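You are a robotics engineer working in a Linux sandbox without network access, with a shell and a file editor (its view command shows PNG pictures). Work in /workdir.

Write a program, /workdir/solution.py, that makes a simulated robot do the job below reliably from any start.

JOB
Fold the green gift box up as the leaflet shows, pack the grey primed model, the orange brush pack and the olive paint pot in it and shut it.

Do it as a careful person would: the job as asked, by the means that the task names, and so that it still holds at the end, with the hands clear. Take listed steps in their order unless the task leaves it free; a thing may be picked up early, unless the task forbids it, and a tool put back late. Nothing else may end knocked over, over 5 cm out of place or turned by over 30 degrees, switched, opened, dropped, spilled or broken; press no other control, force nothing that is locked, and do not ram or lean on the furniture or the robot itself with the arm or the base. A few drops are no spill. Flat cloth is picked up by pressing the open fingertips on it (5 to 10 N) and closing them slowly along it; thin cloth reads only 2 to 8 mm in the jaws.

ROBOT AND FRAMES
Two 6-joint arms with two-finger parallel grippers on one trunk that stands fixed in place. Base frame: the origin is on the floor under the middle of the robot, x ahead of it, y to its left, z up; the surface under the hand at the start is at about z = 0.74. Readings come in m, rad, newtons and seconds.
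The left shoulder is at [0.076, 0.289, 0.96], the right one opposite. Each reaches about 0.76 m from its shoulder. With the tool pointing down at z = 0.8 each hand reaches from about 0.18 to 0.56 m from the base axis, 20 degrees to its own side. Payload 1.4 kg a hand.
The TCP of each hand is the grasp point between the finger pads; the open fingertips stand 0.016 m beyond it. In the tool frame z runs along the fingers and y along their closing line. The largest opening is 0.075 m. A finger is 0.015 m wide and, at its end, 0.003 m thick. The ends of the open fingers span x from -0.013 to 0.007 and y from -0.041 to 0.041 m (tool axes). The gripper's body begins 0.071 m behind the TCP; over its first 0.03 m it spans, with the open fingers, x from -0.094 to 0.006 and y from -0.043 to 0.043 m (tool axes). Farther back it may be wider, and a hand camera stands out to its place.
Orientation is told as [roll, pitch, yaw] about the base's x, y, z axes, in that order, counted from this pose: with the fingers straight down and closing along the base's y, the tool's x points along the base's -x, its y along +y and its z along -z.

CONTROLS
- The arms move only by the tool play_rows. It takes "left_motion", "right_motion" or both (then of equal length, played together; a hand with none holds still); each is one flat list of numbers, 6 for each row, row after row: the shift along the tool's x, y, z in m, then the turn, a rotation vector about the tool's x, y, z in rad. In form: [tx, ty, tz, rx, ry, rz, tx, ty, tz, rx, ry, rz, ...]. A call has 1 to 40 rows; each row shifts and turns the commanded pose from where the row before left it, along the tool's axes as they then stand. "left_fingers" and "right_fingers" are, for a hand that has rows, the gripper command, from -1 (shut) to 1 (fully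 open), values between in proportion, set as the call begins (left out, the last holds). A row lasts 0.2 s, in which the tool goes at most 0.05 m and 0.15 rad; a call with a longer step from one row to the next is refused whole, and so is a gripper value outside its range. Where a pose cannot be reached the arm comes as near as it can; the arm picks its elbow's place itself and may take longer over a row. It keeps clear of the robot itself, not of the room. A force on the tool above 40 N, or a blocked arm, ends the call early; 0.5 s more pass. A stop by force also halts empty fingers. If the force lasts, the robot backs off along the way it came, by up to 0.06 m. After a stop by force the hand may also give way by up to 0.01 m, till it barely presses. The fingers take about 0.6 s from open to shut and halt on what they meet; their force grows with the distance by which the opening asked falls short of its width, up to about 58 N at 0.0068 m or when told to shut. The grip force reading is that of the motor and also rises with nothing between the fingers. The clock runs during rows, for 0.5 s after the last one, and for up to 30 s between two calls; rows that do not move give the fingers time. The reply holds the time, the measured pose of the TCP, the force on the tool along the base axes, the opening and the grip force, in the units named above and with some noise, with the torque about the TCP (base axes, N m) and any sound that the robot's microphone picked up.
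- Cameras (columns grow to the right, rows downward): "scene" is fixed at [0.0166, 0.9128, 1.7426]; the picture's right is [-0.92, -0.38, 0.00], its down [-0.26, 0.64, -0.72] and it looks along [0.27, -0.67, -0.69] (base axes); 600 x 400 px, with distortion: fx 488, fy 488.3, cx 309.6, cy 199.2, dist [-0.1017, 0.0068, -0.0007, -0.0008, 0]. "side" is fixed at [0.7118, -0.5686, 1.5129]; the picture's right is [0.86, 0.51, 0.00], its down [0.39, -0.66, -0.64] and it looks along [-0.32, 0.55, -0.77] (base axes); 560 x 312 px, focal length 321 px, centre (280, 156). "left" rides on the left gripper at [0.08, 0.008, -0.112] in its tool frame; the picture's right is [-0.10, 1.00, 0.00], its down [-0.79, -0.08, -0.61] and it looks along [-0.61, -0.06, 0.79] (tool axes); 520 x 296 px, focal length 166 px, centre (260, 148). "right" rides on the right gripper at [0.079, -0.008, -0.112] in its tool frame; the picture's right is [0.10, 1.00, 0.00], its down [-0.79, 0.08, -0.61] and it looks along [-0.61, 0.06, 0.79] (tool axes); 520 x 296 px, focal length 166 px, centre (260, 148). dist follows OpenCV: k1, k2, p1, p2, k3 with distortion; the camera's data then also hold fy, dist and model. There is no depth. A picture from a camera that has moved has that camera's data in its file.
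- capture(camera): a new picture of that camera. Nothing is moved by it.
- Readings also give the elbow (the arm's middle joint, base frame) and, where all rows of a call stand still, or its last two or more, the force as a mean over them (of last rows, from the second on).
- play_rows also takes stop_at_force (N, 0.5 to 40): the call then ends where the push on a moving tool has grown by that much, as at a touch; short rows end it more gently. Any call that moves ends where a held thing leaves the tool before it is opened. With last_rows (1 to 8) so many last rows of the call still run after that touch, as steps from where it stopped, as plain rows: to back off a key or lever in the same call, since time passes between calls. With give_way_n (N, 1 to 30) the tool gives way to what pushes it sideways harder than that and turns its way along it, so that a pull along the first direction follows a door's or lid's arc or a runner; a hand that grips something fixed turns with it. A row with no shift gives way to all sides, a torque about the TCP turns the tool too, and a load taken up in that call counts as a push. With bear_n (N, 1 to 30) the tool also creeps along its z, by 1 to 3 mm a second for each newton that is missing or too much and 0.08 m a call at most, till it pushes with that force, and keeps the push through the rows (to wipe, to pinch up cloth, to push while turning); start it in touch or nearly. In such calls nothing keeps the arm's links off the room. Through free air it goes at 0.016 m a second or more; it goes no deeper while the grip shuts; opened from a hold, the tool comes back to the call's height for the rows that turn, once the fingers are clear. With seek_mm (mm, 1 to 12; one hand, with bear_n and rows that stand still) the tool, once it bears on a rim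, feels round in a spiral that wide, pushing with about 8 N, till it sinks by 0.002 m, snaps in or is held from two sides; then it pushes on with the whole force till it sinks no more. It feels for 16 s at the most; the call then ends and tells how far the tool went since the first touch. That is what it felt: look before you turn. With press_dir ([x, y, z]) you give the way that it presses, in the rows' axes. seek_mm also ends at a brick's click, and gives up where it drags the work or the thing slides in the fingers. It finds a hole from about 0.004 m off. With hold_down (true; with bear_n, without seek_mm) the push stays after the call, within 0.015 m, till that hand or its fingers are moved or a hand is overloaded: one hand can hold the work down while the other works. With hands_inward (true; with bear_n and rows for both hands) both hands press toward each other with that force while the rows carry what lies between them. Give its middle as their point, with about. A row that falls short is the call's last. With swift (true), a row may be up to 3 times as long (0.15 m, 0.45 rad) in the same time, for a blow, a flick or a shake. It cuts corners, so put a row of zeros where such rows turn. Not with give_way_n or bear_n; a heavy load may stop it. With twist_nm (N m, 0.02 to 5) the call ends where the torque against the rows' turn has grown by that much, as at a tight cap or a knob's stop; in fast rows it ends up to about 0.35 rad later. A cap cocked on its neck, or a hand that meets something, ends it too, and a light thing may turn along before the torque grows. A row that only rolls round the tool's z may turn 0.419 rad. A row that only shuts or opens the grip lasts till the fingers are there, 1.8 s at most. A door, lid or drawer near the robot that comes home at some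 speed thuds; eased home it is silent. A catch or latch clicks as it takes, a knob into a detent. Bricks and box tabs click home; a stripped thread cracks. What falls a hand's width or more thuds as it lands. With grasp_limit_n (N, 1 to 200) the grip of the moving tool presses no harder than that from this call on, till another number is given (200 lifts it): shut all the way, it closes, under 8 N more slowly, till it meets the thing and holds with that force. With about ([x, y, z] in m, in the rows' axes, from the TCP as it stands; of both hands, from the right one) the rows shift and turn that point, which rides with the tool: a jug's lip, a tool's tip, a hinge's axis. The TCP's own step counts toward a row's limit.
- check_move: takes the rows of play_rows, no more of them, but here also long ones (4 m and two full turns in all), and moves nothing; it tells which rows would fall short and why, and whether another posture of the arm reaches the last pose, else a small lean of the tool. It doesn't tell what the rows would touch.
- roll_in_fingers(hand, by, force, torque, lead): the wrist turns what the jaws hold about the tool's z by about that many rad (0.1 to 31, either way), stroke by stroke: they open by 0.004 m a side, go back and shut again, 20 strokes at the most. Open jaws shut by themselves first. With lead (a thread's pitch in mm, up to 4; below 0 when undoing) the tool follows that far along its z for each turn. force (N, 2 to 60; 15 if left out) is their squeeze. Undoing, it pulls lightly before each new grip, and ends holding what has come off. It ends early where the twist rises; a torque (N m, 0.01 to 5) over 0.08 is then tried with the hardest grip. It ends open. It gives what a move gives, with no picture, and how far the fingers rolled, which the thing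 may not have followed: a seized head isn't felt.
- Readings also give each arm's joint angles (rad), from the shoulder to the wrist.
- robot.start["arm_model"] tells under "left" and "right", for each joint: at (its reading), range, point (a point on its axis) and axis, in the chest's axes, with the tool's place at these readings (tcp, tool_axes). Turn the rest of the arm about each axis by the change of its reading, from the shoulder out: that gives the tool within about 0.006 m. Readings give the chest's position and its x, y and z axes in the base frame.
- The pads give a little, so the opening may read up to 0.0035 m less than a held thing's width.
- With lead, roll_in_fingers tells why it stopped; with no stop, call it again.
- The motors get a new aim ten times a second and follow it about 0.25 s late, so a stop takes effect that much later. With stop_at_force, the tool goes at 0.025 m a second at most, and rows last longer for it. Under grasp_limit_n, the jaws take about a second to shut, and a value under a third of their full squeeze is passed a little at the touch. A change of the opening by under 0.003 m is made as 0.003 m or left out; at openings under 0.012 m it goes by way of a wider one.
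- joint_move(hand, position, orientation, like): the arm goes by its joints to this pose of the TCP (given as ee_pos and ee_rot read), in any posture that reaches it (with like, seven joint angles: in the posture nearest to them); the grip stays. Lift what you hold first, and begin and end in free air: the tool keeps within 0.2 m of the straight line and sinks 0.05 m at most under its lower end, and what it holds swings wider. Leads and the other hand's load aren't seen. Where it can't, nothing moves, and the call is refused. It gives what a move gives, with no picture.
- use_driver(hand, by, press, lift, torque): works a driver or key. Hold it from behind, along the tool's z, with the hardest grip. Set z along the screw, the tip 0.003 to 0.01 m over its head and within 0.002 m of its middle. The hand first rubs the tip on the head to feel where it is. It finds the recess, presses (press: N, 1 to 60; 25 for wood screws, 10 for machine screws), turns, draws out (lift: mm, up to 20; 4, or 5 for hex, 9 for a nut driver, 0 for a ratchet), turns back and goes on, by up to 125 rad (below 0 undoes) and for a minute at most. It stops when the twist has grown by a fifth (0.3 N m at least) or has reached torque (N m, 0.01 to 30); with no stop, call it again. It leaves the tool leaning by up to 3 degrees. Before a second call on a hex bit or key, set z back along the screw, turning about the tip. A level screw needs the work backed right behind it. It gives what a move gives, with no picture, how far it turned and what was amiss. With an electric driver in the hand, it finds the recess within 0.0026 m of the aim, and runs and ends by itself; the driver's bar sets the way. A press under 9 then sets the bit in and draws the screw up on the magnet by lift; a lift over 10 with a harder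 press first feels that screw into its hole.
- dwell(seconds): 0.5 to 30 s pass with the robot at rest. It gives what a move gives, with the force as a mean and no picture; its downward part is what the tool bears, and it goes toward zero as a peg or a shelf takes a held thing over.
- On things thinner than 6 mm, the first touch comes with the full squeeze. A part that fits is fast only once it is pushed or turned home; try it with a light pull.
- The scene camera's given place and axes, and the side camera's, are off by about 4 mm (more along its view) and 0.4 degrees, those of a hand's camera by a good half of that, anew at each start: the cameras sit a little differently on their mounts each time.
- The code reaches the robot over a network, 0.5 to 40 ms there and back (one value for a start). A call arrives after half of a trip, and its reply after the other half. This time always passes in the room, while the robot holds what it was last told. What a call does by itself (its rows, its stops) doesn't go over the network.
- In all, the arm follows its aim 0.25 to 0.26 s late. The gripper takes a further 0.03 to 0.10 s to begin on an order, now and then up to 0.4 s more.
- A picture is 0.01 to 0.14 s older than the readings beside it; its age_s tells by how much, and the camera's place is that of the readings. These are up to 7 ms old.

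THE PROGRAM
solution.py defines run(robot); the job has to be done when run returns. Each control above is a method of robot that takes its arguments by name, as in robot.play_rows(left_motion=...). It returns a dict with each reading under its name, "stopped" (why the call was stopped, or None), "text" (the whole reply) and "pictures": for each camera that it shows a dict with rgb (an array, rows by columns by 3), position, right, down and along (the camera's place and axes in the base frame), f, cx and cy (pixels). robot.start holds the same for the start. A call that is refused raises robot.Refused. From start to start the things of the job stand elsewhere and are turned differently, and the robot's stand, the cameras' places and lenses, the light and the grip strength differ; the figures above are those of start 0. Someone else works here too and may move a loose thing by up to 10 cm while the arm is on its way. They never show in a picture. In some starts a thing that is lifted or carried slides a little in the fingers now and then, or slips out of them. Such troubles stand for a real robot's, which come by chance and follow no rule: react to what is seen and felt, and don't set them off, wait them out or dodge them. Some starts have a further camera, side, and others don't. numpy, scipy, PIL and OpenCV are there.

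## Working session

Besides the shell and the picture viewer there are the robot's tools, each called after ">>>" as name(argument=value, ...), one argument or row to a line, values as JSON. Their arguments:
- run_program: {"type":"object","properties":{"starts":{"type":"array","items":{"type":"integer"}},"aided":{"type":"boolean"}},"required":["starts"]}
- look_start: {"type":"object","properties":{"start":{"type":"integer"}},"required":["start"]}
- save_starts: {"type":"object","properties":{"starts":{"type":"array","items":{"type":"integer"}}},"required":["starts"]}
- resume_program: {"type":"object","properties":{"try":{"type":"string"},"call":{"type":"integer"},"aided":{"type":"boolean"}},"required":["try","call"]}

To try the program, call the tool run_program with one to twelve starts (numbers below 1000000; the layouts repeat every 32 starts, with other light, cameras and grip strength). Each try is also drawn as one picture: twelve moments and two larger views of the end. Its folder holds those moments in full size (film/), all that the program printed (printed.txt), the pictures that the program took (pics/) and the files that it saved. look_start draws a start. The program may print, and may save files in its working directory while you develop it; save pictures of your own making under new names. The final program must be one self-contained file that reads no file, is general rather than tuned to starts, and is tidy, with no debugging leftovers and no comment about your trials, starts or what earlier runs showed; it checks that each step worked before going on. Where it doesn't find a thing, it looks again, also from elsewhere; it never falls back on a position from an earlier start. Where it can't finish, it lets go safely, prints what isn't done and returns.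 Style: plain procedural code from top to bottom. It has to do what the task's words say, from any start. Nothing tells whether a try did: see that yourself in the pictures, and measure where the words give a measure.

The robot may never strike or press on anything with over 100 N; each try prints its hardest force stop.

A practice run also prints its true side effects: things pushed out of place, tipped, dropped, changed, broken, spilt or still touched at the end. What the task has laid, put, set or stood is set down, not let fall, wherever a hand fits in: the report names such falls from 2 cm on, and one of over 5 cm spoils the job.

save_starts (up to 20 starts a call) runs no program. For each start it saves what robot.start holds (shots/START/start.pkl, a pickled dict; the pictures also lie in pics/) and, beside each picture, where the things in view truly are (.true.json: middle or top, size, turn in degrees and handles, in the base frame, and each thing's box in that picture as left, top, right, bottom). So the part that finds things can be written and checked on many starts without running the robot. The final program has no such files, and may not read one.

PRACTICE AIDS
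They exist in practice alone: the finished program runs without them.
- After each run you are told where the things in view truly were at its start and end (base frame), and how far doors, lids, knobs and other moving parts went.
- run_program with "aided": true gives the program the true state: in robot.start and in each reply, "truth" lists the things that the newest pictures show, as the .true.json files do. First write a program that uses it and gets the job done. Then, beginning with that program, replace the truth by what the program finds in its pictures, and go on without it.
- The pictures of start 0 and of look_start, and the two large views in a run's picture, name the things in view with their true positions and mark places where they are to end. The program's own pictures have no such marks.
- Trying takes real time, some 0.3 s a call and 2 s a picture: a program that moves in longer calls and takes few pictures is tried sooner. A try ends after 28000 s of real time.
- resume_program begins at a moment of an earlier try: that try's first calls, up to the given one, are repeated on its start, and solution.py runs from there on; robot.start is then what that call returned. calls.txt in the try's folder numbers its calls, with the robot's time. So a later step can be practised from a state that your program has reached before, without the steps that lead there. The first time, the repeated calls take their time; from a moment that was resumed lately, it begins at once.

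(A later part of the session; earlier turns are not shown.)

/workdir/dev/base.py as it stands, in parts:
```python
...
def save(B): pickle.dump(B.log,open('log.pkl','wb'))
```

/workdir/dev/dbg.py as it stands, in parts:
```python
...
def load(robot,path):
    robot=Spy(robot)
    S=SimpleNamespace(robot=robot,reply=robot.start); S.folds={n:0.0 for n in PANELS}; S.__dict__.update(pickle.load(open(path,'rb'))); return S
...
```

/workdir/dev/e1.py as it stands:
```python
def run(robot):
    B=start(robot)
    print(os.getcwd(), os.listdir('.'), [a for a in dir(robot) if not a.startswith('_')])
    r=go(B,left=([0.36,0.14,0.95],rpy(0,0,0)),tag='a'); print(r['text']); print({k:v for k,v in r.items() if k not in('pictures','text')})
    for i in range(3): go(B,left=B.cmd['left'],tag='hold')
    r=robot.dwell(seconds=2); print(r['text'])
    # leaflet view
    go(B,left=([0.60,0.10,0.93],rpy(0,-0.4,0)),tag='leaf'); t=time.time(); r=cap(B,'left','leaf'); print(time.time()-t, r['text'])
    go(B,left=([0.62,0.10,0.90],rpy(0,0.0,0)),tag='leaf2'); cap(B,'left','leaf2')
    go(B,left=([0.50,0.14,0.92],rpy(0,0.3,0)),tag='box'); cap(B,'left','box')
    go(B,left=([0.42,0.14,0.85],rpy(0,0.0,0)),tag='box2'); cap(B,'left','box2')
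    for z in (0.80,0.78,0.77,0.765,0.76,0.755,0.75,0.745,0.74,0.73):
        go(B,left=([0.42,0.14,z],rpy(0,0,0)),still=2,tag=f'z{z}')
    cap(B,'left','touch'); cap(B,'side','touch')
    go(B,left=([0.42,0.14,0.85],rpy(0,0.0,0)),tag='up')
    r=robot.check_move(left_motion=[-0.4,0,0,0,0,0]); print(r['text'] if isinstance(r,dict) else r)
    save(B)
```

```bash
cd /workdir; cat dev/ops.py; for f in e22 e23 e37; do echo "## $f"; cat dev/$f.py; done
```

```text
def arc(angle, radius, *more):
    return (radius * np.cos(np.radians(angle)), 0, 1.4 + radius * np.sin(np.radians(angle))) + more


def home(S, hand):
    return backward(hand, np.array([0.25, 0.42 * SIDE[hand], 0.95]), np.diag([-1.0, 1, -1]))


def lifted(hand, q, height):
    p, R = forward(hand, q)
    for rise in np.arange(max(TABLE + height - p[2], 0), 0, -0.02):
        up = backward(hand, p + rise * UP, R)
        if joint_room(up) > 0.03:
            return up
    return q


def travel(S, hand, goal, height=0.12, **options):
    play(S, {hand: [lifted(hand, S.command[hand], height), lifted(hand, goal, height), goal]}, 0.045, **options)


def park(S, hand):
    travel(S, hand, home(S, hand))


def approach(S, way, step, **options):
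    travel(S, way.hand, joints_for(S, way, [step])[1][0], **options)


def touch(S, way, step):
    """Sets the fingertips down gently at a step, and then builds up its push."""
    above = step[:2] + (step[2] + 8,) + step[3:5]
    return do(S, way, [above, above, step[:5] + (0, 0, -4), step], (0.03, 0.03, 0.004, 0.02))


def resync(S, hand):
    p, R = forward(hand, S.command[hand])
    yaw, pitch, roll = Rotation.from_matrix(R @ np.diag([-1.0, 1, -1])).as_euler('ZYX')
    S.reply = S.robot.joint_move(hand=hand, position=p.tolist(), orientation=[roll, pitch, yaw], like=S.reply[hand + '_joint angles'])


def find_ways(S, hands, origin, outward, steps, shifts=(0,), leans=(0,), opening=0.075, avoid=None, things=None, bonus=0.0, flips=(1, -1)):
    """All ways to do these steps, the best first: the hand, a shift along the line, the camera's side and a lean."""
    shift, flip, lean = grid(np.array(shifts) / 1000, flips, np.radians(leans))
    origins = origin + shift[:, None] * turn(2, outward)[:, 1]
    ways = []
    for hand in hands:
        score = rate(S, hand, strokes(origins, outward, steps, flip, lean), opening, avoid, things)
        ways += [SimpleNamespace(hand=hand, origin=origins[k], outward=outward, flip=flip[k], lean=lean[k], shift=shift[k], steps=steps, opening=opening,
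                                 score=score[k], merit=score[k] - 0.4 * abs(lean[k]) - 2 * abs(shift[k]) + bonus) for k in range(len(score))]
    return sorted(ways, key=lambda way: -way.merit)


def find_holds(S, hand, spots, lines, push, things, opening=0.06, ends=None):
    """Ways to press on the card with fingers that lie along one of lines, the best first; with ends, to slide there too."""
    k, line, flip, lean = grid(np.arange(len(spots)), np.arange(len(lines)), (1, -1), np.radians([-36, -18, 0, 18, 36]))
    outward = np.array(lines)[line]
    poses = strokes(spots[k], outward, [(0, 0, 50, 0), (0, 0, 3, 0)] + [(0, 0, 3, 0), (0, 0, 50, 0)] * (ends is not None), flip, lean)
    poses[3][:, 1:3] = push
    if ends is not None:
        poses[0][:, 2:] += (ends - spots)[k, None]
    score = rate(S, hand, poses, opening, None, things)
    merit = score - 0.3 * np.abs(lean) - 0.1 * (line > 0)
    order = [i for i in np.argsort(-merit) if score[i] > -0.2]
    spheres = balls(hand, np.concatenate(aim(S, hand, *[a[order, 1:3] for a in poses]), 1), opening).reshape(len(order), -1, 4) if order else []
    return [SimpleNamespace(hand=hand, origin=spots[k[i]], spot=k[i], outward=outward[i], flip=flip[i], lean=lean[i], shift=0, spheres=s, opening=opening,
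                            push=tuple(push @ turn(2, outward[i])), score=score[i], merit=merit[i]) for i, s in zip(order, spheres)]


def hold(S, way):
    approach(S, way, (0, 0, 60, 0), opening=way.opening, grasp_limit_n=30)
    touch(S, way, (0, 0, 3, 0, 0, 0, 0, way.push[2]))
    if any(way.push[:2]):
        do(S, way, [(0, 0, 3, 0, 0) + way.push], 0.03)


def unhold(S, way):
    do(S, way, [(0, 0, 3, 0, 0, 0, 0, way.push[2]), (0, 0, 3, 0), (0, 0, 50, 0)], 0.03)
    park(S, way.hand)


def plan_slide(S, goal, spots, push=11):
    """Two holds, well apart, with which the hands can slide the card to goal."""
    here, there = [np.array([[box[0], box[1], TABLE] + turn(2, box[2]) @ [x, y, 0] for x, y in spots]) for box in (S.box, goal)]
    holds = {}
    for hand in SIDE:
        best = {}
        for way in find_holds(S, hand, here, np.arange(4) * np.pi / 4, np.array([0, 0, -push]), raised(S), 0.0, there):
            best.setdefault(way.spot, way)
        holds[hand] = list(best.values())
    pairs = [(min(a.merit, b.merit, (gap(a.spheres, b.spheres) - 0.02) / 0.03) + 3 * min(length(a.origin - b.origin), 0.25), i, j)
             for i, a in enumerate(holds['left']) for j, b in enumerate(holds['right']) if length(a.origin - b.origin) > 0.11]
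    _, i, j = max(pairs)
    return holds['left'][i], holds['right'][j]


def slide(S, goal, spots):
    ways = plan_slide(S, goal, spots)
    goals = {}
    for way in ways:
        hold(S, show(way))
        x, y = spots[way.spot]
        path = np.array([[box[0], box[1], TABLE] + turn(2, box[2]) @ [x, y, 0] for box in np.linspace(S.box, goal, 6)])
        path = (path - way.origin) @ turn(2, way.outward) * 1000
        heading = np.gradient(path, axis=0)
        drag = -0.42 * way.push[2] * heading / np.maximum(length(heading), 2)[:, None]
        steps = [(p[0], p[1], 3, 0, 0, f[0], f[1], way.push[2]) for p, f in zip(path, drag)]
        goals[way.hand] = joints_for(S, way, steps + [steps[-1][:5] + way.push, steps[-1][:5], steps[-1][:2] + (50, 0)])[1]
    play(S, goals, [0.015] + [0.006] * 5 + [0.015, 0.025, 0.03])
    S.box = np.array(goal, float)


def with_holder(S, ways, held, holds, offset=1.0):
    """The best pair of a way and a hold by the other hand that lies within offset of the way's line of push."""
    best, top = None, -1.0
    for way in ways[:150]:
        if way.merit + 1 < top or way.score < -0.2:
            continue
        along = turn(2, way.outward)[:, 1]
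        near = [h for h in holds[OTHER[way.hand]] if abs((h.origin - way.origin) @ along) <= offset and way.merit + h.merit > top][:120]
        if near:
            room = (gap(np.array([h.spheres for h in near]), swept(S, way, held(way), way.opening)) - 0.008) / 0.016
            scores = np.minimum([h.score for h in near], room)
            total = way.merit + np.array([h.merit - h.score for h in near]) + scores + 2 * np.minimum(np.minimum(scores, way.score) - 0.4, 0)
            if total.max() > top:
                top, best = total.max(), (way, near[total.argmax()], min(way.score, scores[total.argmax()]))
    return best


def crease_of(S, name):
    panel = PANELS[name]
    return on_box(S, *panel.crease[:2]), S.box[2] + panel.outward


def pinch_steps(width):
    """The inner fingertip stands on the card and the outer one lifts the edge as the hand tilts."""
    x = width - 67
    return [(x, 0, 45, -3, -38), (x, 0, 3, -3, -38, 0, 0, -24), (x + 2, 0, 3, -3, -35, -5, 0, -24), (x + 2, 0, 3, 11, -35, -5, 0, -24),
            (x + 3, 0, 3, 22, -34, -5, 0, -20)]


def pinch(S, name, width, shifts):
    steps = pinch_steps(width)
    things = raised(S, [name] + [n for n, p in PANELS.items() if p.parent == name])
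    way = show(find_ways(S, SIDE, *crease_of(S, name), steps, shifts, (-24, -12, 0, 12, 24), 0.075, None, things)[0])
    park(S, OTHER[way.hand])
    approach(S, way, steps[0], opening=0.075, grasp_limit_n=200)
    touch(S, way, steps[1])
    D(S, way, steps[2:3], opening=0.064, still=1)
    D(S, way, steps[2:3], opening=0, grasp_limit_n=11, still=3)
    D(S, way, steps[3:4], still=0)
    D(S, way, steps[4:], still=6)
    D(S, way, [steps[4][:5] + (0, 0, -10), steps[4][:5], (width - 64, 0, 50, 0, -38)], opening=0.075)
    return way


def lift_steps(width, tilt, Q=10):
    """The outer fingertip slides over the table under the raised edge and sweeps the flap up."""
    steps = [(width + 12, 0, 0, tilt, 25, 0, 0, -4), (width, 0, 0, tilt, 25, -5, 0, -4), (width - 1, 0, 0, tilt, 25, -Q, 0, -2)]
    for angle, push, lift in ((12, Q, 1.5), (22, Q, 1.5), (35, Q - 1, 0.5), (48, Q - 2, 0)):
        steps.append((width * np.cos(np.radians(angle)) - 1, 0, width * np.sin(np.radians(angle)) - 5 - angle / 8, tilt, 25, -push, 0, lift))
    return steps + [arc(62, width - 12, tilt, 25, -7, 0, -1), arc(80, width - 17, tilt / 2, 25, -6.5, 0, 0)]


def plan_raise(S, name, width, shifts, depths, push=19):
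    origin, outward = crease_of(S, name)
    axes, things = turn(2, outward), raised(S, [name] + [n for n, p in PANELS.items() if p.parent == name])
    ways = []
    for ramp in (-24, -16, -9):
        lift = lift_steps(width, ramp)
        steps = [(width + 12, 0, 50, ramp, 25)] + [lift[i] for i in (0, 2, 4, 6, 8)] + [arc(85, 30, -5)]
        for way in find_ways(S, SIDE, origin, outward, steps, shifts, range(-36, 37, 12), 0.05, None, things, -0.015 * ramp):
            way.ramp = ramp
            ways.append(way)
    ways.sort(key=lambda way: -way.merit)
    spots = np.array([origin + axes @ [-depth, along, 0] for depth in depths for along in (-0.035, 0, 0.035)])
    holds = {hand: find_holds(S, hand, spots, outward + np.radians([90, 40, 140]), axes @ [5, 0, -push], things) for hand in SIDE}
    return with_holder(S, ways, lambda way: way.steps[2:], holds, 0.026)
## e22
def polar(angle, radius, tilt, finger, push, lift, across=0.0):
    c, s = np.cos(np.radians(angle)), np.sin(np.radians(angle))
    return (radius * c - across * s, 0, 1.4 + radius * s + across * c, tilt, finger, -push * c - lift * s, 0, -push * s + lift * c)
def tipped(S, origin, outward, angles, without):
    pts=np.concatenate([PANELS[n].mesh @ R.T + t for n,(R,t) in frames(S.box,S.folds).items() if n not in without])[::2]
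    A=turn(2,outward); out=np.concatenate([(pts-origin)@(A@turn(1,-np.radians(a))@A.T).T+origin for a in angles])
    out=out[out[:,2]>TABLE+0.014]
    return np.c_[out,np.full(len(out),0.004)]
def run(robot):
    S=load(robot,'/workdir/runs/050_start22/f.pkl')
    o,u=crease_of(S,'left side'); u+=np.pi; A=turn(2,u); L=231; Q=7; P=1.4
    things=tipped(S,o,u,(20,40,58),[n for n in PANELS if n.startswith('left') and 'wing' not in n])
    st=[(L+12,0,40,-10,22),(L+12,0,0,-10,22,0,0,-3),(L,0,0,-10,22,-Q,0,-2)]+[polar(a,L,a/2-10,22,Q,P*min(1,a/12),-1.4) for a in (1,6,12,20,30,40,48,56)]
    ways=find_ways(S,SIDE,o,u,st,(-40,-20,0,20,40),range(-24,25,12),0.044)
    spots=np.array([o+A@[-0.013,y,0] for y in (-0.03,0,0.03)])
    holds={h:find_holds(S,h,spots,[u],A@[3.5,0,-17],things,0.0) for h in SIDE}
    w,H,sc=with_holder(S,ways,lambda way:way.steps[2:],holds,0.021); show(w); show(H); print('pick',sc)
    hold(S,H); approach(S,w,st[0],opening=0.044,grasp_limit_n=200); touch(S,w,st[1]); D(S,w,st[2:3],speed=0.012)
    for q in (st[3:5],st[5:7],st[7:9],st[9:]): D(S,w,q,speed=0.012,cams=('side',))
    D(S,w,st[-1:],still=8,cams=('side',))
    D(S,w,[polar(a,L,a/2-10,22,q,0.3,-1.4) for a,q in ((45,Q),(35,5),(26,4))],speed=0.015,cams=('side',))
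    D(S,w,[polar(24,L+25,0,22,0,0)],cams=('side',)); dump(S,'g.pkl'); S.H=H; S.w=w; dump(S,'g.pkl')
## e23
def fold_on(S,w,rho,r,top=125):
    D(S,w,[arc(a,r,a-90,0,0,0,-3) for a in np.arange(90-rho,91,15)],speed=0.012)
    D(S,w,[arc(a,r,a-90,0,0,0,-5) for a in (105,115,top)],still=10)
    do(S,w,[arc(a,r,a-90,0,0,0,-2) for a in (110,95,82,72)]); D(S,w,[arc(72,r,-18)],opening=0.04,still=2); D(S,w,[(25,0,80,-15)])
def run(robot):
    S=load(robot,'/workdir/runs/051_start22/g.pkl'); H=S.H; rho=35
    o,u=crease_of(S,'right side'); c,s=np.cos(np.radians(rho)),np.sin(np.radians(rho))
    x,z=-183+215*np.cos(0.2)-12*s,1.4+215*np.sin(0.2)-12*c
    st=[(x+35*s,0,z+35*c,-rho),(x,0,z,-rho),arc(55,20,-35,0,0,0,-3),arc(90,20,0),arc(125,20,35,0,0,0,-5)]
    w=show(find_ways(S,['left'],o,u,st,(-40,-20,0,20,40),range(-36,37,12),0.05)[0])
    do(S,w,st[:1],opening=0.055); D(S,w,st[1:2]); D(S,w,st[1:2],opening=0,still=3,cams=('left','side'))
    unhold(S,H); print(tr(S,'side'))
    fold_on(S,w,rho,20); park(S,'left'); print(tr(S,'side','left',sync=True)); dump(S,'f.pkl'); print('time',S.reply['time'])
    name='left side'; rho=40; o=36; h=48*np.sin(np.radians(S.folds[name]))
    st=[(62,0,40,-rho,o/2+3),(62,0,0,-rho,o/2+3,0,0,-3),(30,0,0,-rho,o/2+3,-4,0,-3),(28,0,0,-rho,5,-2,0,-3),arc(90-rho,34,-rho,0,0,0,-3),arc(90,34,0,0,0,0,-3),arc(125,34,35,0,0,0,-4)]
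    w=show(find_ways(S,SIDE,*crease_of(S,name),st,(-50,-25,0,25,50),range(-24,25,12),0.036,None,raised(S,[name,'left front ear','left back ear']))[0])
    approach(S,w,st[0],opening=o/1000); touch(S,w,st[1]); D(S,w,st[2:3],speed=0.008)
    D(S,w,st[3:4],opening=0,still=3)
    fold_on(S,w,rho,34); park(S,w.hand); print(tr(S,'side',sync=True)); dump(S,'g.pkl')
## e37
def run(robot):
    S=load(robot,'/workdir/runs/077_start22/e.pkl'); a=S.a
    p,R,tip,f=[x[-1] for x in a.poses]; B=S.box.copy(); S.box=np.array([0.42,0.015,np.radians(30)]); M=turn(2,S.box[2]-B[2])
    a.poses=[x[None] for x in (M@(p-[*B[:2],0])+[*S.box[:2],0],M@R,tip,f)]; S.command['right']=aim(S,'right',*a.poses)[1][0]
    S.command['left']=read_joints(S,'left'); S.folds.update({'right wing':89,'back wall':35})
    if S.reply['time']>0: resync(S,'left')
    route(S,'left',home(S,'left'))
    carry(S,a,np.array([0.44,0.0,np.radians(21)])); print(tr(S,'side','left',sync=True))
    for name,sh in (('left wing',(0,20,-22)),):
        twist(S,name,45,105,sh,wait=0); print(tr(S,'side',sync=True)); twist(S,name,95,152,sh); print(tr(S,'side',sync=True))
    route(S,'left',home(S,'left')); mark(S,'a')
    twist(S,'flap',35,128,(0,-30,30),wait=0); print(tr(S,'side',sync=True)); c=('side','left')
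    st=[({},(55,0,22,-90,-15)),({},(14,0,23,-90,-15)),({},(0,0,23,-90,-15,-3)),({},(-15,0,23,-90,-15,-4)),({},(-30,0,22,-90,-15,-4)),({},(-30,0,2,-90,0,-1)),({},(-28,0,28,-90,-30)),({},(30,0,45,-90,-37))]
    w=showh(hinge_ways(S,'flap',st,(0,-30,30),range(-60,61,15),['left'],0.03,tilts=(0,10))[0])
    route(S,'left',aim(S,'left',*w.poses)[1][0],0.03)
    for k in range(1,5): F(S,w,slice(k,k+1),speed=0.012,still=1,cams=c)
    F(S,w,slice(5,6),opening=0,grasp_limit_n=200,speed=0.008,still=6,cams=c); print(S.reply['left_gripper_width']); S.robot.dwell(seconds=15)
    F(S,w,slice(6,7),opening=0.075,speed=0.008,cams=c); F(S,w,slice(7,8),cams=c); route(S,'left',home(S,'left')); mark(S,'b')
```

```bash
cd /workdir; cat tmp/maps.py; cat tmp/survey_poses.py; ls tmp | head -100; ls shots/22 shots/22/pics; cat shots/22/pics/000_left.json
```

```text
import sys,time,pickle
src=''.join(open(f'/workdir/src/{n}.py').read() for n in ('a_arm','b_card','d_plan','f_jobs'))
exec(src)
def state(**f):
    folds={n:0.0 for n in HINGES}; folds['roll']=0; folds.update({k.replace('_',' '):v for k,v in f.items()})
    return SimpleNamespace(offset={h:np.zeros(6) for h in SIDE},box=np.array([0.4,0.05,0.]),folds=folds,edge=0.0,walls=np.array([[2,0,0,0.01]]))
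sides=dict(near_side=90,far_side=90); ears=dict(sides,near_front_ear=78,far_front_ear=78,near_back_ear=88,far_back_ear=88)
eo=dict(sides,near_front_ear=-20,far_front_ear=-20,near_back_ear=-20,far_back_ear=-20)
tray=dict(ears,near_front_ear=90,far_front_ear=90,front_wall=90,wall_top=88,inner_wall=92); back=dict(tray,back_wall=42)
JOBS={'sweep':(state(),sweep_job),'far':(state(roll=13,near_side=13),far_side_job),'near':(state(near_side=16,far_side=67),near_side_job),
 'pressF':(state(near_side=67,far_side=67),lambda S:press_job(S,'far side')),'pressN':(state(near_side=67,far_side=90),lambda S:press_job(S,'near side')),
 'earFF':(state(**eo),lambda S:ear_job(S,'far front ear',130)),'earNF':(state(**eo),lambda S:ear_job(S,'near front ear',130)),
 'earFB':(state(**eo),lambda S:ear_job(S,'far back ear',148)),'earNB':(state(**eo),lambda S:ear_job(S,'near back ear',148)),
 'front':(state(**ears),front_job),'upF':(state(**dict(ears,front_wall=58)),lambda S:upright_job(S,'far side',92)),'roll':(state(**dict(ears,front_wall=58,wall_top=10)),roll_job),'back':(state(**tray),back_job),
 'wF1':(state(**back),lambda S:twist_job(S,'far wing',45,105,(0,20,-22))),'wF2':(state(**back,far_wing=52),lambda S:twist_job(S,'far wing',95,152,(0,20,-22))),
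 'wN1':(state(**back),lambda S:twist_job(S,'near wing',45,105,(0,20,-22))),'wN2':(state(**back,near_wing=52),lambda S:twist_job(S,'near wing',95,152,(0,20,-22))),
 'flap':(state(**back,near_wing=89,far_wing=89),lambda S:twist_job(S,'flap',35,120,(0,-30,30))),'shut':(state(**back,near_wing=89,far_wing=89,flap=62),shut_job)}
if __name__=='__main__':
  edge=float(sys.argv[1]); xs=eval(sys.argv[2]); ys=np.arange(-0.04,0.13,0.04); yaws=np.arange(-20,51,10)
  for name in (sys.argv[3:] or JOBS):
    S,f=JOBS[name]; S.edge=edge; t=time.time(); task=f(S); t1=time.time()-t
    M=np.array([[[choose(S,task,np.array([x,y,np.radians(a)]))[0] for a in yaws] for y in ys] for x in xs])
    print(f'{name} make {t1:.1f}s choose {(time.time()-t-t1)/M.size:.2f}s   rows y={ys.round(2)}, cols yaw -20..50, blocks x={xs}')
    for j in range(len(ys)): print('   ','  |  '.join(''.join('.' if v<=0.05 else str(int(v*10+0.01)) for v in M[i,j]) for i in range(len(xs))))
    sys.stdout.flush()
exec(''.join(open(f'/workdir/src/{n}.py').read() for n in ('a_arm','b_card','c_eyes','d_plan','e_move')))
np.set_printoptions(precision=2,suppress=True,linewidth=200)
S=SimpleNamespace(offset={h:np.zeros(6) for h in SIDE},mount={h:(np.array([0.08,0.008*SIDE[h],-0.112]),None) for h in SIDE})
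def t(hand,eye,target,heading):
    q=camera_joints(S,hand,np.array(eye),np.array(target+(TABLE,)),np.radians(heading)); b=balls(hand,q,0)
    print(hand,eye,target,heading,'q',q,'room %.2f body %.3f low %.3f xmax %.2f'%(joint_room(q),body_gap(hand,b),(b[:,2]-b[:,3]).min()-TABLE,(b[:,0]+b[:,3]).max()),'tcp',forward(hand,q)[0])
for h in SIDE:
    s=SIDE[h]
    if h=='right': continue
    for eye,tg,hd in (((0.25,0.25,1.10),(0.43,0.2),0),((0.25,0.25,1.10),(0.43,0.1),-30),((0.22,0.2,1.10),(0.42,0.05),-30),((0.22,0.2,1.05),(0.42,0.05),-30),((0.28,0.3,1.08),(0.42,0.05),-60),((0.35,0.3,1.08),(0.42,0.1),-80),((0.36,0.1,1.08),(0.42,0.1),-80),((0.36,0.15,1.08),(0.42,0.25),70),((0.25,0.2,1.12),(0.6,0.2),0),((0.22,0.15,1.08),(0.32,0.15),0),((0.2,0.2,1.15),(0.42,0.1),-20)): t(h,eye,tg,hd)
print(len(RIM.panel),RIM.cut.sum())
a.png
a.txt
b.png
b.txt
cal.pkl
cal.py
cal2.py
cal3.py
crop.py
dry
edges.py
fitcol.py
fitcol2.py
geo.py
k.py
kp.py
l.txt
lay0.png
lay1.png
m.png
m1.txt
m2.txt
maps.py
o1
o1.txt
o2
o2.txt
ortho.py
ortho2.png
ortho3.py
ortho_raw.png
probe.pkl
probe2.pkl
reach.py
s0_left.png
s0_right.png
s0_scene.png
s0_side.png
scenes0.png
scenes1.png
study.py
study2.py
study3.py
study4.py
survey_poses.py
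t.py
t1.py
t2.py
t3.py
t4.py
t5.py
why.py
shots/22:
pics
start.pkl

shots/22/pics:
000_left.json
000_left.png
000_left.true.json
000_right.json
000_right.png
000_right.true.json
000_scene.json
000_scene.png
000_scene.true.json
000_side.json
000_side.png
000_side.true.json
{"position": [0.2322, 0.1249, 1.0638], "right": [0.1019, 0.9947, 0.0039], "down": [0.7932, -0.0836, 0.6033], "along": [0.6004, -0.0584, -0.7976], "f": 165.7, "cx": 260.0, "cy": 148.0, "age_s": 0.047}
```

```bash
cd /workdir; python3 - <<'E'
from PIL import Image
ims=[Image.open(f'shots/{s}/pics/000_{c}.png').convert('RGB') for s in (22,3) for c in ('left','right','scene')]
W=520*2+600
o=Image.new('RGB',(W,800))
for k,im in enumerate(ims): o.paste(im,((k%3)*520,(k//3)*400))
o.save('tmp/a.png')
E
python3 -c "
import json;d=json.load(open('/workdir/shots/22/pics/000_scene.true.json'))
for t in (d if isinstance(d,list) else d.get('things',d)): print(str(t)[:230])" | head -30; ls shots/*/pics/000_side.png | wc -l
```

```text
{'name': 'green gift box', 'centre': [0.38, 0.076, 0.741], 'size': [0.183, 0.153, 0.003], 'yaw': 2.0, 'tilt': 0, 'foot_top_z': [0.74, 0.743], 'box': [258, 163, 365, 239]}
{'name': 'grey primed model', 'centre': [0.477, -0.145, 0.757], 'size': [0.05, 0.134, 0.033], 'yaw': -62.0, 'tilt': 0, 'foot_top_z': [0.74, 0.773], 'box': [284, 110, 314, 130]}
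{'name': 'green gift box inside', 'top': [0.38, 0.078, 0.743], 'size': [0.156, 0.116], 'yaw': 2.0}
{'name': 'orange brush pack', 'centre': [0.321, -0.212, 0.75], 'size': [0.1, 0.03, 0.02], 'yaw': 0.0, 'tilt': 0, 'foot_top_z': [0.74, 0.76], 'box': [359, 108, 400, 132]}
{'name': 'olive paint pot', 'centre': [0.309, -0.15, 0.756], 'size': [0.032, 0.032, 0.033], 'yaw': -64.0, 'tilt': 0, 'foot_top_z': [0.74, 0.773], 'box': [371, 126, 385, 145]}
{'name': 'green gift box left side', 'centre': [0.264, 0.073, 0.741], 'moves': 'turns', 'axis': [-0.03, 1.0, 0.0], 'pivot': [0.288, 0.073, 0.741], 'now': 0.0, 'shut_open': [90.0, 0.0], 'box': [341, 186, 385, 246]}
{'name': 'green gift box left back ear', 'centre': [0.261, 0.173, 0.741], 'handles': [[0.27, 0.195, 0.741]], 'moves': 'turns', 'axis': [1.0, 0.03, 0.0], 'pivot': [0.261, 0.146, 0.741], 'now': 0.0, 'shut_open': [90.0, 0.0], 'box': 
{'name': 'green gift box back wall', 'centre': [0.377, 0.177, 0.741], 'moves': 'turns', 'axis': [1.0, 0.03, 0.0], 'pivot': [0.377, 0.152, 0.741], 'now': -0.0, 'shut_open': [90.0, 0.0], 'box': [247, 213, 341, 260]}
{'name': 'green gift box inner wall', 'centre': [0.384, -0.081, 0.741], 'handles': [[0.385, -0.097, 0.741]], 'moves': 'turns', 'axis': [-1.0, -0.03, 0.0], 'pivot': [0.383, -0.056, 0.741], 'now': -0.0, 'shut_open': [90.0, 0.0], 'bo
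{'name': 'green gift box wall top', 'centre': [0.383, -0.053, 0.741], 'moves': 'turns', 'axis': [-1.0, -0.03, 0.0], 'pivot': [0.383, -0.05, 0.741], 'now': -0.0, 'shut_open': [90.0, 0.0], 'box': [298, 147, 370, 169]}
{'name': 'green gift box left front ear', 'centre': [0.267, -0.03, 0.741], 'handles': [[0.277, -0.052, 0.741]], 'moves': 'turns', 'axis': [-1.0, -0.03, 0.0], 'pivot': [0.265, -0.001, 0.741], 'now': -0.0, 'shut_open': [90.0, 0.0], 
{'name': 'green gift box front wall', 'centre': [0.383, -0.025, 0.741], 'moves': 'turns', 'axis': [-1.0, -0.03, 0.0], 'pivot': [0.382, -0.001, 0.741], 'now': -0.0, 'shut_open': [90.0, 0.0], 'box': [288, 148, 371, 185]}
{'name': 'green gift box left lid wing', 'centre': [0.268, 0.273, 0.741], 'handles': [[0.254, 0.284, 0.741]], 'moves': 'turns', 'axis': [-0.03, 1.0, 0.0], 'pivot': [0.287, 0.271, 0.741], 'now': 0.0, 'shut_open': [90.0, 0.0], 'box'
{'name': 'green gift box lid', 'centre': [0.374, 0.273, 0.741], 'moves': 'turns', 'axis': [1.0, 0.03, 0.0], 'pivot': [0.376, 0.201, 0.741], 'now': 0.0, 'shut_open': [90.0, 0.0], 'box': [216, 231, 330, 324]}
{'name': 'green gift box right side', 'centre': [0.496, 0.079, 0.741], 'moves': 'turns', 'axis': [0.03, -1.0, 0.0], 'pivot': [0.471, 0.078, 0.741], 'now': 0.0, 'shut_open': [90.0, 0.0], 'box': [238, 157, 287, 212]}
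{'name': 'green gift box right back ear', 'centre': [0.493, 0.18, 0.741], 'handles': [[0.488, 0.201, 0.741]], 'moves': 'turns', 'axis': [1.0, 0.03, 0.0], 'pivot': [0.494, 0.152, 0.741], 'now': 0.0, 'shut_open': [90.0, 0.0], 'box':
32
```

View /workdir/tmp/a.png

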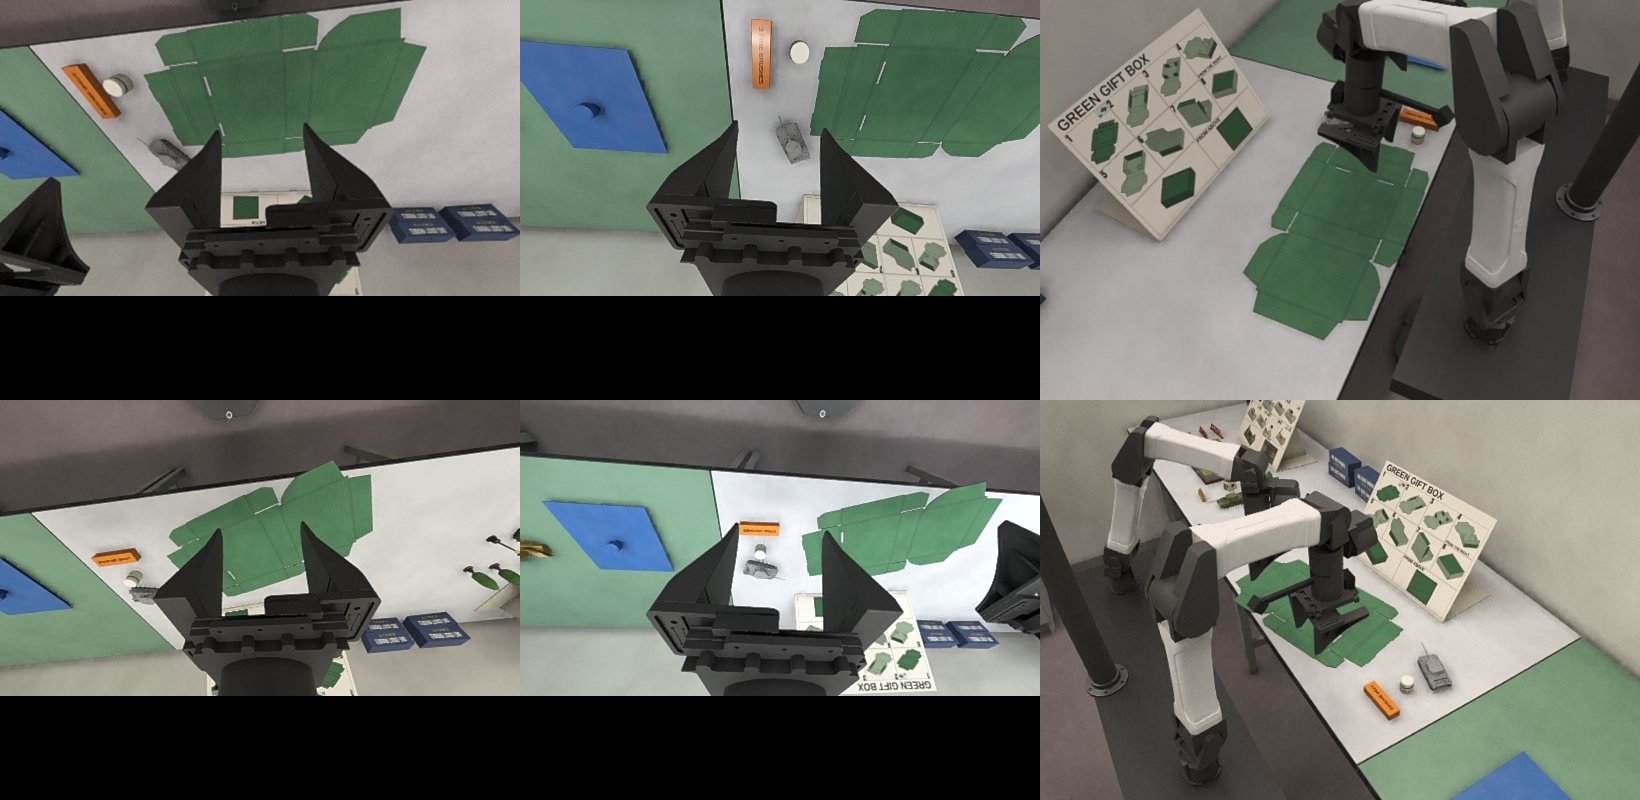

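```bash
cd /workdir; grep -n "cmd\b\|cmd\[" dev/base.py dev/cal.py dev/e1.py dev/e2.py | head -30; sed -n '/^def play/,/^def /p' dev/arm.py; ls dev/*.sh dev/mk* 2>/dev/null; cat dev/*.sh 2>/dev/null | head; head -30 runs/085_start22/calls.txt | cut -c1-200
```

```text
dev/base.py:34:    B=Bot(); B.robot=robot; B.last=robot.start; B.cmd={h:read_pose(robot.start,h) for h in ('left','right')}; B.log=[]; B.verbose=True
dev/base.py:46:        n=max(n,int(np.ceil(np.linalg.norm(np.array(p)-B.cmd[h][0])/v)),int(np.ceil(Rot.from_matrix(B.cmd[h][1].T@R).magnitude()/w)))
dev/base.py:48:        kw[h+'_motion']=rows_to(*B.cmd[h],np.array(p,float),R,n)+[0.0]*6*still
dev/base.py:49:        B.cmd[h]=(np.array(p,float),R)
dev/base.py:54:        s+=f' {h} dp={((p-B.cmd[h][0])*1000).round(1)} dr={np.degrees(Rot.from_matrix(R@B.cmd[h][1].T).as_rotvec()).round(1)} F={r[h+"_contact_force"]} w={r[h+"_gripper_width"]}'
dev/base.py:56:    B.log.append((tag,r,dict(B.cmd)))
dev/base.py:59:    r=B.robot.capture(camera=c); B.log.append((tag,r,dict(B.cmd))); return r
dev/cal.py:72:    print(f"{tag} {h[0]} cmd={(np.array(p)*1e3).round(1)} tip={(tip_now(B,h,tip)*1e3).round(1)} F={(rz(B.box[2]).T@r[h+'_contact_force']).round(0)} w={r[h+'_gripper_width']*1e3:.0f}",r['stopped'] or '',ex or '',tr(B,*look) if look else '')
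dev/cal.py:76:    rows=[]; cur=B.cmd[h]
dev/cal.py:82:    rows+=[0.0]*6*still; B.cmd[h]=cur
dev/cal.py:86:    print(f"{tag} {h[0]} cmd={(np.array(p)*1e3).round()} tip={(tip_now(B,h,tip)*1e3).round(1)} F={(rz(B.box[2]).T@r[h+'_contact_force']).round(0)} w={r[h+'_gripper_width']*1e3:.0f}",r['stopped'] or '',ex or '',tr(B,*look) if look else '')
dev/cal.py:95:    r=B.last; p,R=read_pose(r,h); t=ik(h,p,R)[0]; tc=ik(h,*B.cmd[h])[0]
dev/cal.py:108:    t=ik(h,*read_pose(B.last,h))[0]; tau=KP*(ik(h,*B.cmd[h])[0]-t); p,R=fk(h,t+B.off[h]+FLEX*(grav(h,t)-tau)); pt=p+R@np.array(tip)
dev/cal.py:113:    H=[h for h in SIDE if h in kw]; W={h:kw.pop(h) for h in H}; rows={h:[] for h in H}; cur=dict(B.cmd)
dev/cal.py:122:    B.cmd=cur
dev/cal.py:131:        s+=f" {h[0]} {(np.array(W[h][-1][0])*1e3).round().astype(int)} d={((p-W[h][-1][0])*1e3).round(1)} r={e.round().astype(int)} F={F.round(1)} w={r[h+'_gripper_width']*1e3:.1f} g={r[h+'_grasp_force']:.0f} o={np.linalg.norm(read_pose(r,h)[0]-B.cmd[h][0])*1e3:.0f}"
dev/e1.py:5:    for i in range(3): go(B,left=B.cmd['left'],tag='hold')
dev/e2.py:5:    home={h:B.cmd[h] for h in SIDE}
dev/e2.py:11:            ok=all(ik(h,B.cmd[h][0]+(p-B.cmd[h][0])*s,B.cmd[h][1]@Rot.from_rotvec(s*Rot.from_matrix(B.cmd[h][1].T@R).as_rotvec()).as_matrix())[1]>0.08 for s in np.linspace(0.1,1,10))
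dev/e2.py:16:        go(B,left=B.cmd['left'],right=B.cmd['right'],left_fingers=f,right_fingers=f,still=4); cap(B,'left','fing'); cap(B,'right','fing')
def play(S, goals, speed=0.04, still=0, opening=None, **options):
    """Leads the commands of one or both arms through lists of joint angles; False if the robot stopped short."""
    rows = {hand: [] for hand in goals}
    for k, pace in enumerate(np.broadcast_to(speed, max(len(g) for g in goals.values()))):
        ways = {hand: np.linspace(S.command[hand], g[min(k, len(g) - 1)], 9) for hand, g in goals.items()}
        count = 1
        for hand, way in ways.items():
            p, R = forward(hand, way)
            count = max(count, 8 * length(np.diff(p, axis=0)).max() / pace,
                        8 * Rotation.from_matrix(inverse(R[:-1]) @ R[1:]).magnitude().max() / 0.14)
        for hand, way in ways.items():
            p, R = forward(hand, np.linspace(way[0], way[-1], int(np.ceil(count)) + 1))
            rows[hand] += np.c_[apply(inverse(R[:-1]), np.diff(p, axis=0)), Rotation.from_matrix(inverse(R[:-1]) @ R[1:]).as_rotvec()].tolist()
            S.command[hand] = way[-1]
    for hand in goals:
        rows[hand] += [[0.0] * 6] * still
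        if opening is not None:
            options[hand + '_fingers'] = float(np.clip(opening / 0.0375 - 1, -1, 1))
    for k in range(0, len(rows[hand]), 40):
        S.reply = S.robot.play_rows(**{h + '_motion': sum(r[k:k + 40], []) for h, r in rows.items()}, **options)
        if S.reply['stopped'] or any('out of reach' in key for key in S.reply):
            print('STOP', S.reply['stopped'], {k: v for k, v in S.reply.items() if 'reach' in k})
            raise GiveUp('the arm stopped short')
    return True


def strokes(origin, outward, steps, flip, lean):
dev/mk.sh
dev/mk.sh
cd /workdir; cat dev/arm.py dev/model.py dev/ops.py dev/dbg.py dev/push.py dev/steps.py dev/lid.py dev/$1.py > solution.py; python3 dev/dry.py
1 1.8 s play_rows
2 3.2 s play_rows
3 3.3 s capture
4 6.2 s play_rows
5 6.2 s capture
6 9.6 s play_rows
7 9.6 s capture
8 11.5 s play_rows
9 11.5 s capture
10 14.5 s play_rows
11 14.5 s capture
12 16.6 s play_rows
13 17.7 s play_rows
14 20.6 s play_rows
15 20.6 s capture
16 23.5 s play_rows
17 23.5 s capture
18 26.9 s play_rows
19 26.9 s capture
20 28.8 s play_rows
21 28.9 s capture
22 31.8 s play_rows
23 31.8 s capture
24 33.8 s play_rows
25 33.8 s capture
26 35.1 s play_rows
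27 36.8 s play_rows
28 43.0 s play_rows
29 45.5 s play_rows
30 51.6 s play_rows
```

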